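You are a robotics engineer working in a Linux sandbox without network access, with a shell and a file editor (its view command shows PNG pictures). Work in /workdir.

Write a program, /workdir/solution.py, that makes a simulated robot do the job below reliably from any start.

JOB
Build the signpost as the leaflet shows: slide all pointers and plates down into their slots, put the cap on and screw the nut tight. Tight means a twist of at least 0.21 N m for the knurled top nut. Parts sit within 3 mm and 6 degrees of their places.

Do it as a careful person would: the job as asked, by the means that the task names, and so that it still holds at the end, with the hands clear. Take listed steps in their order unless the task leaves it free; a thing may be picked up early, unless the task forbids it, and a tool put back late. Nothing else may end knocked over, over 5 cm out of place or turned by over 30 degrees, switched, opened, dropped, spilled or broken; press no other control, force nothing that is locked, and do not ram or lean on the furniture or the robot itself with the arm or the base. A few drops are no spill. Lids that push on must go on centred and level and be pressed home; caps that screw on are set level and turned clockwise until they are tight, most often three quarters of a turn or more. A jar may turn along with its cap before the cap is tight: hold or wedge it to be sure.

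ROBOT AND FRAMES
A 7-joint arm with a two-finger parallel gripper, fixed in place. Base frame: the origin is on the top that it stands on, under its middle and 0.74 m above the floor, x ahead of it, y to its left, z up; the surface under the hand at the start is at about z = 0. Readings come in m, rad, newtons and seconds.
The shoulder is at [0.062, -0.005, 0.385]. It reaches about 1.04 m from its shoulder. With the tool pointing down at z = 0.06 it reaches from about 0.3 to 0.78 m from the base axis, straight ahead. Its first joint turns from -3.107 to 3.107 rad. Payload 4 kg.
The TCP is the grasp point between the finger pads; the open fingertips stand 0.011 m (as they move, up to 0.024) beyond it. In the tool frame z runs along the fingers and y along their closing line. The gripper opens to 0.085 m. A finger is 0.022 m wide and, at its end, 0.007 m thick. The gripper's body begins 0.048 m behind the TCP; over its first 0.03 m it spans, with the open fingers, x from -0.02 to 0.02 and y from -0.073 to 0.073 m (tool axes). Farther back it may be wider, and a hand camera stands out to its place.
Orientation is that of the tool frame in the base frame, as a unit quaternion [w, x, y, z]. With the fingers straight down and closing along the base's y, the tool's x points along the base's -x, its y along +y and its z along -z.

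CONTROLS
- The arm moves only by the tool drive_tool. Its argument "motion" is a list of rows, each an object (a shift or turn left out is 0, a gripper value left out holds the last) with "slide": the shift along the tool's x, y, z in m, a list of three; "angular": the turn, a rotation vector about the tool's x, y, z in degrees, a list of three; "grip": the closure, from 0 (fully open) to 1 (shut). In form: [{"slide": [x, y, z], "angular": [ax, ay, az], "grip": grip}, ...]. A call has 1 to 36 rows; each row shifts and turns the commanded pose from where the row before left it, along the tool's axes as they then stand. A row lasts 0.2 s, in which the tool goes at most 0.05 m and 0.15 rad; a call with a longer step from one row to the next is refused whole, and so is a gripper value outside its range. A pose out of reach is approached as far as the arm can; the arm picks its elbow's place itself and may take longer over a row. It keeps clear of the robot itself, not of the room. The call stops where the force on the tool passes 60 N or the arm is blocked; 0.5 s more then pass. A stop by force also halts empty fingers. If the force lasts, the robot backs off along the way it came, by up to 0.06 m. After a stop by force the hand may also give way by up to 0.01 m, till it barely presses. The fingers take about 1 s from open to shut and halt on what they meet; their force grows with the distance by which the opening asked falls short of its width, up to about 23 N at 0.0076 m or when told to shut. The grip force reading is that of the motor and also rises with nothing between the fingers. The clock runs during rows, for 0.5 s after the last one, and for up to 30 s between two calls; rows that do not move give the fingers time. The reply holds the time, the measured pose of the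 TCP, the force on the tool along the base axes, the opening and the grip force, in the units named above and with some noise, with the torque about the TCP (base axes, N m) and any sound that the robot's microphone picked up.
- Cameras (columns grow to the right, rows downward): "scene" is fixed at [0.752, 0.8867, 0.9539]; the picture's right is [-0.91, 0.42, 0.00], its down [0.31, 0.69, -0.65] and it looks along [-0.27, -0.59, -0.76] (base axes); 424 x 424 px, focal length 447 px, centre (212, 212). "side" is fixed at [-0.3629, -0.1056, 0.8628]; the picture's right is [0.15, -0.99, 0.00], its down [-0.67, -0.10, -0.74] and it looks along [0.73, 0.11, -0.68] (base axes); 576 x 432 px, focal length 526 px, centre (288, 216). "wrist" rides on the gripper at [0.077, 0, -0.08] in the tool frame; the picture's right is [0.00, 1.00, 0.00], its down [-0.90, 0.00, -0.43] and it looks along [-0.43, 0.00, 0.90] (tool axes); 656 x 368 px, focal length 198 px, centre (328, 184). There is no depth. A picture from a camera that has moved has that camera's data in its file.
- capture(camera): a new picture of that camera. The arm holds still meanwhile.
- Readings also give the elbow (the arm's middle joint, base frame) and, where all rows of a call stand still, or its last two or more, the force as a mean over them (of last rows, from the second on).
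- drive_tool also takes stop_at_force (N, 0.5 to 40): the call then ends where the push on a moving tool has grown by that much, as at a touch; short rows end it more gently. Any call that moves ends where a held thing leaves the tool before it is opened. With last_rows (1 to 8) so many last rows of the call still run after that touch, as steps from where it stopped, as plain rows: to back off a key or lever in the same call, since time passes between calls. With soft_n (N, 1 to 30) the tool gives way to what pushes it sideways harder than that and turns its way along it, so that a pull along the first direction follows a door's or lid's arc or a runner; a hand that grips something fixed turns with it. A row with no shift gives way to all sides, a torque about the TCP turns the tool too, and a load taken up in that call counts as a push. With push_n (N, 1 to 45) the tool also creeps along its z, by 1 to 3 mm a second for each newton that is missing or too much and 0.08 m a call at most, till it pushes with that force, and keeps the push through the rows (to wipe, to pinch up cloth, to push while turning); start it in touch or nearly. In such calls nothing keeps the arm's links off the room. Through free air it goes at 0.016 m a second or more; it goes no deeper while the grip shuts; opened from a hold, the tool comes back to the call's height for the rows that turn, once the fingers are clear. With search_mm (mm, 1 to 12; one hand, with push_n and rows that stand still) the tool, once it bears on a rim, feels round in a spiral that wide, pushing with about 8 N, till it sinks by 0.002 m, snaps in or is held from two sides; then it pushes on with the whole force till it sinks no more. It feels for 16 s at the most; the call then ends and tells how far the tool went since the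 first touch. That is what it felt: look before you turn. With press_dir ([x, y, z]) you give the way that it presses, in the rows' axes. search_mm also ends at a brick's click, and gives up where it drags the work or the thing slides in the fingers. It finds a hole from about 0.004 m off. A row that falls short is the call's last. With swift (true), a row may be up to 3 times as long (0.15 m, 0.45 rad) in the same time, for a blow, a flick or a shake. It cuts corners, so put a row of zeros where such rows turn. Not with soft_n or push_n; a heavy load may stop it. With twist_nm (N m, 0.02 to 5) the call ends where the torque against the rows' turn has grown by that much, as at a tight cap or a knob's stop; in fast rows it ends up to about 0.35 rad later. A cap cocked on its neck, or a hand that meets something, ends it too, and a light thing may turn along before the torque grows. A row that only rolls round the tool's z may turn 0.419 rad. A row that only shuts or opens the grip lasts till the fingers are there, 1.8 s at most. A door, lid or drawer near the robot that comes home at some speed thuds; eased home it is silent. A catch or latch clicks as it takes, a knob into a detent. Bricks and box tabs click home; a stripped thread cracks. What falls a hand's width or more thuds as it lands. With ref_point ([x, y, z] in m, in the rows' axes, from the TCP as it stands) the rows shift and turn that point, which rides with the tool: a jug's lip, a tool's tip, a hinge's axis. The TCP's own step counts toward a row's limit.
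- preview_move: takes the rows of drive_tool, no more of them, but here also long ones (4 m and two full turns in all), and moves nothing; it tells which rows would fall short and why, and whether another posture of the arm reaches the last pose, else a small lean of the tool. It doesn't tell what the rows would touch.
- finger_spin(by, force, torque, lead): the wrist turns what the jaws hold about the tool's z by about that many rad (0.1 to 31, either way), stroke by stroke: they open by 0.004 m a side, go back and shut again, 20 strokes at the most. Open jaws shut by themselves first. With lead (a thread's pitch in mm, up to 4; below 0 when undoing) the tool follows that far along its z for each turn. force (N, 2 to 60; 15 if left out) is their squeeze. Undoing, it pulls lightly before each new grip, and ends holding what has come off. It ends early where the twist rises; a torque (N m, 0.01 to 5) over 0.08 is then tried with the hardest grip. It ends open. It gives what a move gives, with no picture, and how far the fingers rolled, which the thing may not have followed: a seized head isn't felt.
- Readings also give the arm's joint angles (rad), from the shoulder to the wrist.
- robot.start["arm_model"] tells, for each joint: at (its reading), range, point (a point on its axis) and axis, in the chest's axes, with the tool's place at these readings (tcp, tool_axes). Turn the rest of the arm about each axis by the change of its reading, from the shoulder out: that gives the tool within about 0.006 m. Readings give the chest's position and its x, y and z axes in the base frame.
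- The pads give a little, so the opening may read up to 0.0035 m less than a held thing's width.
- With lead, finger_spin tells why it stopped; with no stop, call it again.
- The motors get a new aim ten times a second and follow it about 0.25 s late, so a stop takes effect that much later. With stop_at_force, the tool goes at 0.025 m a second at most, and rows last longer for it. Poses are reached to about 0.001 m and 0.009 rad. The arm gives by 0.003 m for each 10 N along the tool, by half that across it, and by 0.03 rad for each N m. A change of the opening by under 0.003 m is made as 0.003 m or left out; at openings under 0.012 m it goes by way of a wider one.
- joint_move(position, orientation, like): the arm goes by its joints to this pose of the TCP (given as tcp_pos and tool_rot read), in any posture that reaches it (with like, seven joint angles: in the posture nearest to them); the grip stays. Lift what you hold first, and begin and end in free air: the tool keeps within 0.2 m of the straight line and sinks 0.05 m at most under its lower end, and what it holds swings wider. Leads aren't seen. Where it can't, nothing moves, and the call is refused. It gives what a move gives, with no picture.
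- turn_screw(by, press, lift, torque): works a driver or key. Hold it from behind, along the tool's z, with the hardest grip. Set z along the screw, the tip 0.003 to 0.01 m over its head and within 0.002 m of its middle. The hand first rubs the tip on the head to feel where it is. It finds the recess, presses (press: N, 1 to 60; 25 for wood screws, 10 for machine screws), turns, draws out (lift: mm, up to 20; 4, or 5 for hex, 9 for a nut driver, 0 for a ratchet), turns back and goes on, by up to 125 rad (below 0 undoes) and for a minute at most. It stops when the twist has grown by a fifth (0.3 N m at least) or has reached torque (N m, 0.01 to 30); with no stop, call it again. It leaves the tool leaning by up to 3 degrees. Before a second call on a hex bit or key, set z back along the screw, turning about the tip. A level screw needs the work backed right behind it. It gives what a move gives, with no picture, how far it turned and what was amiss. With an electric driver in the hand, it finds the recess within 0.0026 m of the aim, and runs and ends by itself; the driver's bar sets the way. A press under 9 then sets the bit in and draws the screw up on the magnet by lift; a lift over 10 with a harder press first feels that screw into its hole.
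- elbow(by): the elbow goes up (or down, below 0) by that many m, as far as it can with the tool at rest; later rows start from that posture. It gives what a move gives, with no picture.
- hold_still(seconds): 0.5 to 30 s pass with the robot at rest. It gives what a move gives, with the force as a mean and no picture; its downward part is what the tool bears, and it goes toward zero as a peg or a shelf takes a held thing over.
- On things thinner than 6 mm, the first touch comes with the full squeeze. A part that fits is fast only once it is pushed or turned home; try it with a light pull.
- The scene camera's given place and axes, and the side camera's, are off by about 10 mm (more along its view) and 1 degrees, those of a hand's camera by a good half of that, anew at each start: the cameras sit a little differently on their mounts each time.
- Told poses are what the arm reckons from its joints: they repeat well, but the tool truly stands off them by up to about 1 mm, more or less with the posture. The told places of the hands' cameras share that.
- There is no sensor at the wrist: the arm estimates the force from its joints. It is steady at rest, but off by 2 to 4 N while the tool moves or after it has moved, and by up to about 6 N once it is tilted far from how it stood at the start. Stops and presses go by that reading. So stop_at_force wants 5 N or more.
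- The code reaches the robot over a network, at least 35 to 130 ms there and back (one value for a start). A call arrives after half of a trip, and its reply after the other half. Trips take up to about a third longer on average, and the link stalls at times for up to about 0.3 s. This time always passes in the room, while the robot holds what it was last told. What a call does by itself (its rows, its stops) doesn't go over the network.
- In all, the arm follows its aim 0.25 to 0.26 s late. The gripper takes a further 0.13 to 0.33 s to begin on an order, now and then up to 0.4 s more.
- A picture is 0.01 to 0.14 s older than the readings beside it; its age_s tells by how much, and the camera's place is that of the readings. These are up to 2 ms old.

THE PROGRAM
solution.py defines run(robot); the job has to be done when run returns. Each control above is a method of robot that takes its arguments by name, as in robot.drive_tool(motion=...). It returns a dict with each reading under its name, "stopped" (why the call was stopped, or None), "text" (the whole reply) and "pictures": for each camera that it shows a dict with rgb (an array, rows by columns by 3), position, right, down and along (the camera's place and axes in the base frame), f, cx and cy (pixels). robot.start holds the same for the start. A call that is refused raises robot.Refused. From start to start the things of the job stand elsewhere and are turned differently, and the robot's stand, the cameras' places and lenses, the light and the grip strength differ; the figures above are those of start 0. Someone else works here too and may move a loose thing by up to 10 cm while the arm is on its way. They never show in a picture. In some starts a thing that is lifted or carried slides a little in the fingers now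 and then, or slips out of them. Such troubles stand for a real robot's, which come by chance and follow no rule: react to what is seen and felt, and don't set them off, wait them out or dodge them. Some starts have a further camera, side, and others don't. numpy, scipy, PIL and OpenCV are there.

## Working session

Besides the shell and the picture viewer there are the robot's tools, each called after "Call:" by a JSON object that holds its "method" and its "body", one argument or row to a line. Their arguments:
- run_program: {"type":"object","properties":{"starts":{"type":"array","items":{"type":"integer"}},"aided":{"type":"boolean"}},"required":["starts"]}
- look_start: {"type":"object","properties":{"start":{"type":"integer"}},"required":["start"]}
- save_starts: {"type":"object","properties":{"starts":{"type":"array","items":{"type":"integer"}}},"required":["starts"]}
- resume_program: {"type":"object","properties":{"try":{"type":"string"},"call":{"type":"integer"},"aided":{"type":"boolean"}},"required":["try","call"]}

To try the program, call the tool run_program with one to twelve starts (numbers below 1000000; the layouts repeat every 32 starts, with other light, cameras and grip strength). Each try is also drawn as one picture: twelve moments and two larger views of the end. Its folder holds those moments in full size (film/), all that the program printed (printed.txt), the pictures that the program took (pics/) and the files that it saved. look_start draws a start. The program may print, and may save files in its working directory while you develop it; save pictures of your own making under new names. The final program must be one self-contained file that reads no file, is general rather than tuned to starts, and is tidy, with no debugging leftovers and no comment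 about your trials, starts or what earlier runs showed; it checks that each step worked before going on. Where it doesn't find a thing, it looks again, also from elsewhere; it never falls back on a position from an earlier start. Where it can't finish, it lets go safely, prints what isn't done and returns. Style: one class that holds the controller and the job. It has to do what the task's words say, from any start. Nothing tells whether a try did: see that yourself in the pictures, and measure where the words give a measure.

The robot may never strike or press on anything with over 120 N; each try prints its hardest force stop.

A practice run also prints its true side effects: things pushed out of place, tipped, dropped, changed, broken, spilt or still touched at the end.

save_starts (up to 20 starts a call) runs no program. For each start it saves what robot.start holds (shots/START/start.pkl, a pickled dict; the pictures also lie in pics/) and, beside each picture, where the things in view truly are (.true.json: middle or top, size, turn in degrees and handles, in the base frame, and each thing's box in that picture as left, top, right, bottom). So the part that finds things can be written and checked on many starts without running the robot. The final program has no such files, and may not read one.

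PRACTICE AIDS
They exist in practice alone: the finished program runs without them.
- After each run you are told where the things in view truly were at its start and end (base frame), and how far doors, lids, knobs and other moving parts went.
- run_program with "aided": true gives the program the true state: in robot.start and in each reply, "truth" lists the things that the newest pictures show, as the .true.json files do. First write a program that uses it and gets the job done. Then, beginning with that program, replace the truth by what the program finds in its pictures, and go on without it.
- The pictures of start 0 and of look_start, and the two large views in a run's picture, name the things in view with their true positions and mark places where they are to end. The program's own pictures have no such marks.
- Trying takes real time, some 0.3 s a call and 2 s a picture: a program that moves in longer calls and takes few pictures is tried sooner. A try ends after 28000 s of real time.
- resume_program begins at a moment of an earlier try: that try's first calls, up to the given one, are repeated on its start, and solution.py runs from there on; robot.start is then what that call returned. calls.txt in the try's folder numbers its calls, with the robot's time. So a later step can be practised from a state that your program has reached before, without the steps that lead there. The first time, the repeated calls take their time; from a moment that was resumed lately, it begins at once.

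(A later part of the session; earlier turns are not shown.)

View /workdir/runs/022_start6/film.png

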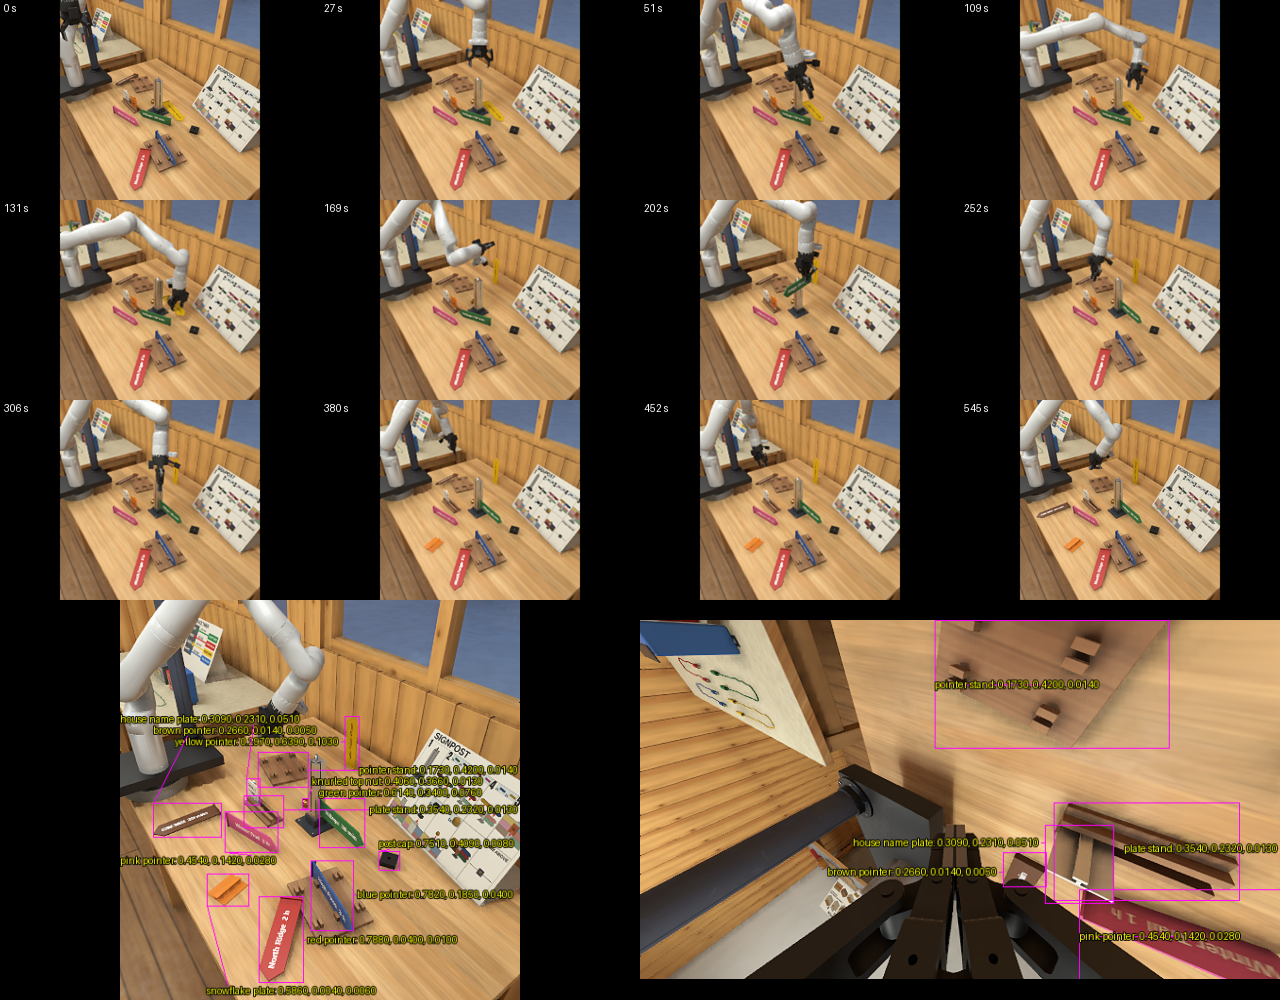

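```bash
cd /workdir && wc -l src/*.py dev/*.py && cat mk.sh nt.sh && cat src/a_geom.py src/b_things.py
```

```text
   136 src/a_geom.py
   237 src/b_things.py
   473 src/c_vision.py
   129 src/d_arm.py
   204 src/e_ctrl.py
   197 src/f_look.py
   403 src/g_job.py
    49 dev/base.py
    53 dev/calib0.py
    34 dev/calib1.py
    31 dev/calib2.py
    28 dev/debug.py
    31 dev/e1.py
    14 dev/e10.py
    39 dev/e2.py
    17 dev/e3.py
    35 dev/e4.py
    35 dev/e5.py
    33 dev/e6.py
    14 dev/e7.py
    30 dev/e8.py
    15 dev/e9.py
     4 dev/ed.py
    34 dev/ev1.py
    13 dev/ev2.py
     5 dev/full.py
    23 dev/gev.py
    24 dev/gev0.py
    19 dev/gset.py
    12 dev/gshow.py
    32 dev/kin.py
    39 dev/lib.py
    14 dev/map.py
    15 dev/mkres.py
    56 dev/plan1.py
    11 dev/post0.py
    30 dev/post1.py
    17 dev/stand.py
    14 dev/t_kin.py
    71 dev/trace.py
  2670 total
#!/bin/sh
cd /workdir; cat src/*.py dev/debug.py dev/trace.py "$@" > solution.py; python -m py_compile solution.py
#!/bin/sh
grep -v '^         \.' runs/$1/notes.txt | cut -c1-${2:-210}
"""Build the signpost of the leaflet: six pointers, two plates, the cap and the nut."""
from contextlib import suppress
from itertools import product
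from types import SimpleNamespace

import cv2
import numpy as np
from scipy.spatial import ConvexHull
from scipy.spatial.transform import Rotation

# ---------------------------------------------------------------- poses (4 x 4 matrices)

UP = np.array([0.0, 0.0, 1.0])


def shift(x=0.0, y=0.0, z=0.0):
    pose = np.eye(4)
    pose[:3, 3] = x, y, z
    return pose


def spin(vector):
    """The turn by a rotation vector (rad)."""
    pose = np.eye(4)
    pose[:3, :3] = cv2.Rodrigues(np.asarray(vector, float))[0]
    return pose


def turn(axis, degrees):
    return spin(np.radians(degrees) * np.eye(3)['xyz'.index(axis)])


def nudge(step):
    """The pose of a small step: three shifts, then a rotation vector."""
    return shift(*step[:3]) @ spin(step[3:6])


def nudges(steps):
    poses = np.tile(np.eye(4), (len(steps), 1, 1))
    poses[:, :3, 3], poses[:, :3, :3] = steps[:, :3], Rotation.from_rotvec(steps[:, 3:]).as_matrix()
    return poses


def step_of(pose):
    return np.r_[pose[:3, 3], Rotation.from_matrix(pose[:3, :3]).as_rotvec()]


def inverse(pose):
    return np.linalg.inv(pose)


def apply(pose, points):
    return np.asarray(points, float) @ pose[:3, :3].T + pose[:3, 3]


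def apply_each(poses, points):
    return points @ poses[:, :3, :3].transpose(0, 2, 1) + poses[:, None, :3, 3]


def unit(vectors):
    return vectors / np.maximum(np.linalg.norm(vectors, axis=-1, keepdims=True), 1e-12)


def frame(axes, place):
    """The pose with these three (rounded) axes at this place."""
    u, _, vt = np.linalg.svd(np.array(axes, float).T)
    pose = shift(*place)
    pose[:3, :3] = u @ vt
    return pose


def heading(pose):
    """Where the pose's x axis points, in degrees about the vertical."""
    return np.degrees(np.arctan2(pose[1, 0], pose[0, 0]))


def angle_between(a, b):
    return np.degrees(np.arccos(np.clip(np.dot(a, b), -1, 1)))


# ---------------------------------------------------------------- shapes (unions of convex pieces)

def prism(outline, axis, low, high):
    """An outline drawn out along an axis (0, 1, 2); all in mm. Gives its corners and edges in m."""
    rings = [np.insert(np.array(outline, float), axis, level, axis=1) / 1000 for level in (low, high)]
    edges = [(a, b) for ring in rings for a, b in zip(ring, np.roll(ring, -1, axis=0))]
    return np.vstack(rings), edges + list(zip(*rings))


def block(x0, x1, y0, y1, z0, z1):
    return prism([(x0, y0), (x1, y0), (x1, y1), (x0, y1)], 2, z0, z1)


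def lathe(profile, sides=16):
    """A convex body turned about z, from (radius, z) pairs in mm."""
    angles = np.arange(sides) * 2 * np.pi / sides
    rings = [np.c_[r * np.cos(angles), r * np.sin(angles), np.full(sides, z)] / 1000 for r, z in profile]
    return np.vstack(rings), []


def edge_points(edges, spacing, most):
    """Points along edges, with the edges' directions."""
    points, along = [np.empty((0, 3))], [np.empty((0, 3))]
    for a, b in edges:
        count = int(np.clip(np.linalg.norm(b - a) / spacing, 1, most))
        points.append(a + np.outer((np.arange(count) + 1) / (count + 1), b - a))
        along.append(np.tile(unit(b - a), (count, 1)))
    return np.vstack(points), np.vstack(along)


def lattice(xs, ys, zs):
    return np.array([(x, y, z) for x in xs for y in ys for z in zs]) / 1000


def solid(*pieces, core=None, edges=None, spacing=0.003, most=14):
    """A shape: the corners and faces of its pieces, points on those edges that can show, and points inside."""
    hulls = [np.unique(ConvexHull(corners).equations.round(7), axis=0) for corners, _ in pieces]
    size = max(map(len, hulls))
    faces = np.array([np.vstack([h, np.tile(h[0], (size - len(h), 1))]) for h in hulls])
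    points, along = edge_points(edges or [e for _, own in pieces for e in own], spacing, most)
    if edges is None:
        free = ((points @ faces[..., :3].transpose(0, 2, 1) + faces[:, None, :, 3]).max(2) < 1e-5).sum(0) < 2
        points, along = points[free], along[free]
    return SimpleNamespace(corners=[c for c, _ in pieces], faces=faces, points=points, along=along, core=core)


def blocked(shape, pose, eye, points, reach):
    """Which sight lines from the eye to the points meet the shape, within that share of their length."""
    local = inverse(pose)
    eye = apply(local, eye)
    rate = (apply(local, points) - eye) @ shape.faces[..., :3].transpose(0, 2, 1)
    height = (shape.faces[..., :3] @ eye + shape.faces[..., 3])[:, None, :]
    at = -height / np.where(np.abs(rate) < 1e-12, 1e-12, rate)
    enter = np.where(rate <= -1e-12, at, 0).max(2)
    leave = np.where(rate > -1e-12, at, np.inf).min(2)
    return ((enter < leave) & (enter < reach)).any(0)


# ---------------------------------------------------------------- the things (sizes in mm)
# Post: z up from the table, x to its right, y to its back. Pointer and plate: the origin is the
# middle of the T's back, x leads away from the post, z is up. Cap and nut: z up from the underside.

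POST_TOP = 0.227
STUD_TOP = 0.247
SLOT_AT = 0.0116                # from the post's axis to the back of a T that sits in the middle of its slot
SLOT_FLOOR = 0.050
SLOT_TURN = {'right': 0, 'left': 180, 'front': -90}


def post_shape():
    slotted = [(19, -19), (19, -2.55), (15.9, -2.55), (15.9, -7.5), (11.05, -7.5), (11.05, 7.5),
               (15.9, 7.5), (15.9, 2.55), (19, 2.55), (19, 19)]
    lines = [(slotted, degrees, POST_TOP) for degrees in SLOT_TURN.values()]
    lines += [([(19, -19), (19, 19)], 90, POST_TOP)]
    lines += [([(48, -48), (48, 48)], degrees, 0.004) for degrees in (0, 90, 180, 270)]
    edges = []
    for line, degrees, level in lines:
        corners = apply(turn('z', degrees), [(x / 1000, y / 1000, level) for x, y in line])
        edges += list(zip(corners, corners[1:]))
    return solid(block(-19, 19, -19, 19, 0, POST_TOP * 1000), block(-26, 26, -26, 26, 0, 35),
                 lathe([(4.5, POST_TOP * 1000), (4.5, STUD_TOP * 1000)], 8), edges=edges, spacing=0.002)


POST = post_shape()
POINTER_PIECES = (block(0, 3.7, -6.85, 6.85, -27.5, 27.5),
                  prism([(3.7, -27.5), (180, -27.5), (205, 0), (180, 27.5), (3.7, 27.5)], 1, -2, 2))
POINTER = solid(*POINTER_PIECES, core=np.vstack([lattice(range(6, 176, 13), [0], (-22, -14, 14, 22)),
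                                                 lattice(range(6, 200, 9), [0], [0])]))
PLATE_PIECES = (block(0, 3.7, -6.85, 6.85, -41.2, 41.2), block(3.7, 8, -2, 2, -41.2, 41.2),
                block(8, 11, -32, 32, -41.2, 41.2))
PLATE = solid(*PLATE_PIECES, core=lattice([9.5], (-28, -20, 0, 20, 28), (-16, -3, 10, 23, 33, 39)))
FINE = {'pointer': solid(*POINTER_PIECES, core=np.vstack([POINTER.core, lattice([2], (-5, 5), range(-24, 25, 6))]),
                         spacing=0.001, most=30),
        'plate': solid(*PLATE_PIECES, core=PLATE.core, spacing=0.001, most=20)}
CAP = solid(block(-22.5, 22.5, -22.5, 22.5, 0, 16), core=lattice((-18, -8, 8, 18), (-18, -8, 8, 18), (3, 13)),
            spacing=0.0015)
NUT = solid(lathe([(14.55, 0), (14.55, 18), (13.5, 20), (10.6, 22), (3, 25)], 32),
            core=lattice((-9, 0, 9), (-9, 0, 9), (8, 18)))
RACK = solid(block(-95, 95, -72, 72, 0, 12),
             *[block(x - 8, x + 8, y + side - 3.5, y + side + 3.5, 12, 28)
               for x in (-55, 55) for y in (-54, 0, 54) for side in (-6.3, 6.3)],
             core=lattice(range(-87, 88, 29), range(-65, 66, 26), [12]), spacing=0.008)
STAND = solid(block(-78, 78, -28, 28, 0, 10), block(-78, 78, -15, -7, 10, 26), block(-78, 78, 7, 15, 10, 26),
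              core=lattice(range(-72, 73, 18), (-23, -11, 11, 23), [10]))
LEAFLET = solid(prism([(-96, 0), (96, 0), (40, 265)], 0, -210, 210),
                core=np.vstack([lattice(range(-195, 196, 39), [z / 2 - 94], [z]) for z in (8, 70, 130, 200, 250)]))


def rest(middle, pose, give):
    """A way to lie on the table: the pose with the thing's middle over the origin, and how much that may vary
    (up in mm, then about the table's x and y in degrees)."""
    return SimpleNamespace(pose=pose @ shift(*-np.array(middle) / 1000), middle=np.array(middle) / 1000,
                           sigma=np.r_[give[0] / 1000, np.radians(give[1:])])


# Per kind: its shape, its length and width from above (m), the heights where it shows, and its ways to lie.
KINDS = {
    'pointer': (POINTER, (0.2, 0.025), (0.012, 0.03, 0.048),
                [rest((102, 0, 0), shift(z=0.033), (7, 1.5, 4)),
                 rest((102, 0, 0), shift(z=0.01) @ turn('x', 90), (7, 10, 5))]),
    'plate': (PLATE, (0.06, 0.02), (0.01, 0.04, 0.06, 0.08),
              [rest((5.5, 0, 0), shift(z=0.049) @ turn('z', 90), (4, 2, 1)),
               rest((5.5, 0, 0), shift(z=0.008) @ turn('y', -90), (4, 8, 5)),
               rest((5.5, 0, 0), shift(z=0.008) @ turn('y', 90), (4, 5, 5))]),
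    'cap': (CAP, (0.04, 0.04), (0.008, 0.016), [rest((0, 0, 8), shift(z=0.009), (3, 2, 2))]),
    'nut': (NUT, (0.025, 0.025), (0.012,), [rest((0, 0, 12), shift(z=0.013), (3, 0.1, 0.1))]),
    'rack': (RACK, (0.19, 0.144), (0.012,), [rest((0, 0, 0), np.eye(4), (0.1, 0.1, 0.1))]),
    'stand': (STAND, (0.156, 0.056), (0.01, 0.02), [rest((0, 0, 0), np.eye(4), (0.1, 0.1, 0.1))]),
    'leaflet': (LEAFLET, (0.42, 0.17), (0.06, 0.12), [rest((0, 0, 0), np.eye(4), (0.1, 0.1, 0.1))])}
COLOUR_OF = {'snowflake plate': 'orange', 'house name plate': 'white', 'post cap': 'black', 'knurled top nut': 'yellow',
             'leaflet': 'white', 'first rack': 'walnut', 'second rack': 'walnut', 'plate stand': 'walnut'}
BENCH = np.array([0.65, 0.44])  # half the table's size; the post stands in its middle
ROBOT = solid(block(-105, 120, -145, 225, 60, 103), block(-85, -15, 145, 215, 0, 900), block(5, 115, -55, 55, 0, 440),
              lathe([(110, 0), (110, 60)]))
BENCH_TOP = solid(block(-650, 650, -440, 440, -1, 0))


def kind_of(name):
    return name.split()[-1]


def colour_of(name):
    return COLOUR_OF.get(name, name.split()[0])


def middle_of(name, pose):
    return apply(pose, KINDS[kind_of(name)][3][0].middle)


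# ---------------------------------------------------------------- the hand (tool frame)

def fingertip(opening):
    """How far the fingertips stand beyond the TCP."""
    return 0.024 - 0.057 + np.sqrt(0.057 ** 2 - (opening / 2 - 0.006) ** 2)


def hand_balls(opening):
    """The hand as balls (x, y, z, radius); the first PAD_BALLS of them are the finger pads."""
    gap, tip, share = opening / 2, fingertip(opening), opening / 0.085
    pads = [(x, gap + r, tip - back, r) for x in (-0.008, 0, 0.008)
            for back, r in ((0.0035, 0.0035), (0.011, 0.006), (0.02, 0.006), (0.03, 0.006))]
    root, knee = np.array([gap + 0.008, tip - 0.044]), np.array([gap + 0.023, tip - 0.049])
    outer, inner = np.array([0.054 + 0.008 * share, -0.065 - 0.023 * share]), np.array([0.013, -0.078])
    links = [(x, *(a + (b - a) * s), 0.009) for a, b in ((knee, outer), (root, inner))
             for s in np.linspace(0, 1, 5) for x in (-0.009, 0.009)]
    side = np.array(pads + links + [(0, 0.02, -0.069, 0.021), (0, 0.024, -0.087, 0.02), (0.058, 0.028, -0.149, 0.022)])
    both = np.stack([side, side * [1, -1, 1, 1]], 1).reshape(-1, 4)
    return np.vstack([both, [(0, 0, -0.068, 0.021), (0, 0, -0.115, 0.041), (0, 0, -0.15, 0.042),
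                             (-0.04, 0, -0.097, 0.02), (0.078, 0, -0.097, 0.02), (0.052, 0, -0.111, 0.011),
                             (0.058, 0, -0.149, 0.022)]])


PAD_BALLS = 24


def finger_outlines(opening):
    """Convex point sets that cover the fingers and the palm, as the hand's camera sees them."""
    gap, tip = opening / 2, fingertip(opening)
    pad = [(x, y, z) for x in (-0.012, 0.012) for y in (gap - 0.001, gap + 0.014) for z in (tip + 0.001, tip - 0.04)]
    links = [(x, y, z) for x in (-0.02, 0.02) for y, z in ((gap - 0.001, tip - 0.039), (gap + 0.033, tip - 0.04),
                                                         (0.075, -0.08), (0, -0.08))]
    palm = [(x, y, z) for x in (-0.022, 0.022) for y in (0, 0.03) for z in (-0.046, -0.08)]
    return [np.array(part) * [1, side, 1] for part in (pad, links, palm) for side in (1, -1)]


def ball_grid(xs, ys, zs, radius):
    return np.insert(lattice(xs, ys, zs), 3, radius / 1000, axis=1)


# Boxes (mm) that hold each kind of thing, and balls that stand for it while it is carried.
BULK = {'post': [((-19, -19, 0), (19, 19, 227)), ((-4, -4, 227), (4, 4, 247)), ((-48, -48, 0), (48, 48, 12)),
                 ((-27, -27, 0), (27, 27, 36))],
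        'pointer': [((0, -7, -27.5), (4, 7, 27.5)), ((4, -2, -27.5), (190, 2, 27.5)), ((190, -2, -15), (205, 2, 15))],
        'plate': [((0, -7, -41.2), (8, 7, 41.2)), ((8, -32, -41.2), (11, 32, 41.2))],
        'cap': [((-22.5, -22.5, 0), (22.5, 22.5, 16))],
        'nut': [((-14, -14, 0), (14, 14, 25))],
        'rack': [((-95, -72, 0), (95, 72, 12))] + [((x - 9, y - 10, 12), (x + 9, y + 10, 28))
                                                   for x in (-55, 55) for y in (-54, 0, 54)],
        'stand': [((-78, -28, 0), (78, 28, 10)), ((-78, -15, 10), (78, 15, 26))],
        'leaflet': [((-220, z / 2 - 106, z), (220, 100, z + 68)) for z in (0, 68, 136, 204)]}
BALLS = {'pointer': np.vstack([ball_grid(range(4, 181, 16), [0], (-23.5, 0, 23.5), 4), ball_grid([201], [0], [0], 4)]),
         'plate': ball_grid([7], range(-28, 29, 14), (-37, -12, 12, 37), 4),
         'cap': ball_grid((-15, 0, 15), (-15, 0, 15), [8], 8),
         'nut': ball_grid([0], [0], [13], 13)}


# ---------------------------------------------------------------- the leaflet's steps

WORDS = {'green pointer': 'Village  30 min', 'brown pointer': 'Old Mill  20 min', 'red pointer': 'North Ridge  2 h',
         'pink pointer': 'Winter Trail  1 h', 'blue pointer': 'High Pass  3 h', 'yellow pointer': 'Lake Valley  45 min'}

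STEPS = {'green pointer': ('right', 0), 'brown pointer': ('left', 0), 'red pointer': ('right', 1),
         'pink pointer': ('left', 1), 'blue pointer': ('right', 2), 'yellow pointer': ('left', 2),
         'snowflake plate': ('front', 0), 'house name plate': ('front', 1), 'post cap': None, 'knurled top nut': None}
SURVEY_ORDER = ['leaflet', 'green pointer', 'red pointer', 'pink pointer', 'blue pointer', 'yellow pointer',
                'snowflake plate', 'house name plate', 'plate stand', 'brown pointer', 'post cap', 'knurled top nut',
                'first rack', 'second rack']
UNDERSIDE = {'pointer': -0.0275, 'plate': -0.0412, 'cap': 0, 'nut': 0}
CAP_SEAT = 0.217
NUT_SEAT = 0.233
NUT_START = 0.2405              # the nut's underside where its thread first takes
PITCH = 0.00125
TWIST = 0.26                    # N m, with a margin over the 0.21 that count as tight


def seat_of(name):
    """Where a part belongs, in the post's frame."""
    kind = kind_of(name)
    if STEPS[name] is None:
        return shift(z=CAP_SEAT if kind == 'cap' else NUT_SEAT)
    side, level = STEPS[name]
    return turn('z', SLOT_TURN[side]) @ shift(SLOT_AT, 0, SLOT_FLOOR - (2 * level + 1) * UNDERSIDE[kind])


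def rise_of(name):
    """How far above its seat a part first meets the post."""
    top = {'cap': STUD_TOP - 0.010, 'nut': STUD_TOP}.get(kind_of(name), POST_TOP)
    return top - seat_of(name)[2, 3] - UNDERSIDE[kind_of(name)]


# ---------------------------------------------------------------- ways to hold the parts

def holds_of(kind):
    """Per hold: the tool's pose in the part's frame, the width held, the opening beforehand, a cost, how far the
    hand may stay higher for the table's sake, how the shutting fingers tip the part, and whether it suits the post."""
    rows = []

    def add(pose, width, gape, cost, spare=0.0, tip=0, fits=False):
        tipped = shift(z=UNDERSIDE[kind]) @ turn('x', tip) @ shift(z=-UNDERSIDE[kind])
        for flip in (0, 180):
            rows.append((pose @ turn('z', flip), width / 1000, gape / 1000, cost, spare / 1000, tipped,
                         fits and (flip == 0 or kind in ('cap', 'nut'))))

    def at(x, z, lean):
        return shift(x / 1000, 0, z / 1000) @ turn('y', 180 + lean)

    def low_corner(width, lean):
        return 1000 * fingertip(width / 1000) * np.cos(np.radians(lean)) + 11 * abs(np.sin(np.radians(lean)))

    if kind == 'pointer':
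        for x, lean in product((32, 42, 55, 72, 90, 125, 160), range(-70, 71, 10)):
            for z in (19, 25):
                add(at(x, z, lean), 4, 26, abs(lean) / 200 + (z - 19) / 15 + max(0, x - 100) / 200, fits=x <= 90)
            if x in (42, 90, 160) and lean > 20:
                add(turn('x', 180) @ at(x, 19, lean), 4, 26, 1)
            for tip in (-36, -26, -14, 14, 26, 36) if x in (32, 90, 160) else ():
                add(at(x, 25, lean), 4, min(20 + 1.8 * abs(tip), 85), 3 + abs(tip) / 10 + abs(lean) / 100, tip=tip)
        for side, x, lean, under in product((90, -90), range(35, 176, 20), range(-45, 46, 15), (4, 8)):
            add(turn('x', side) @ at(x, low_corner(55, lean) - under, lean), 55, 70,
                1 + abs(x - 95) / 60 + abs(lean) / 45 - under / 15, spare=under - 1.5)
        for side, lean in product((90, -90), range(-60, 61, 10)):
            add(turn('x', side) @ shift(0.00185) @ turn('z', 90) @ at(0, low_corner(3.7, lean) + 1.5, lean), 3.7, 16,
                5 + abs(lean) / 20)
    elif kind == 'plate':
        for lean, x, z in product(range(-90, 91, 10), (9.5, 15), (26, 33)):
            add(at(x, z, lean), 64, 76, abs(lean) / 200 + (x - 9.5) / 20 + (z - 26) / 20, fits=-30 < lean < 80)
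        for lean, z in product((40, 50, 60, 75, 90), (0, 20)):
            add(at(1.5 + low_corner(64, 90 - lean), z, lean), 64, 76, 1, spare=3, fits=lean < 70 and z > 0)
            add(at(7 - low_corner(14, 90 - lean), z, -lean), 14, 36, 1, spare=1)
    elif kind == 'cap':
        for side, lean in product((0, 90), range(-60, 61, 15)):
            add(turn('z', side) @ at(0.12 * lean, low_corner(45, lean) + 3, lean), 45, 62, abs(lean) / 45, fits=True)
    else:
        for side, lean in product(range(0, 180, 15), range(-60, 61, 15)):
            add(turn('z', side) @ at(0.2 * lean, low_corner(30, lean) + 3, lean), 30, 48, abs(lean) / 45, fits=lean == 0)
    return SimpleNamespace(**dict(zip(('grip', 'width', 'gape', 'cost', 'spare', 'tipped', 'fits'), map(np.array, zip(*rows)))))


HOLDS = {kind: holds_of(kind) for kind in UNDERSIDE}

# How a part can be set down on its own, and what that costs: upright, and a pointer also on its T or flat.
STANCES = {kind: [(shift(-0.1 * (kind == 'pointer'), 0, -below), 0)] for kind, below in UNDERSIDE.items()}
STANCES['pointer'] += [(turn('y', -90), 2.5)] + [(shift(-0.1, 0, 0.007) @ turn('x', side), 6) for side in (90, -90)]
```

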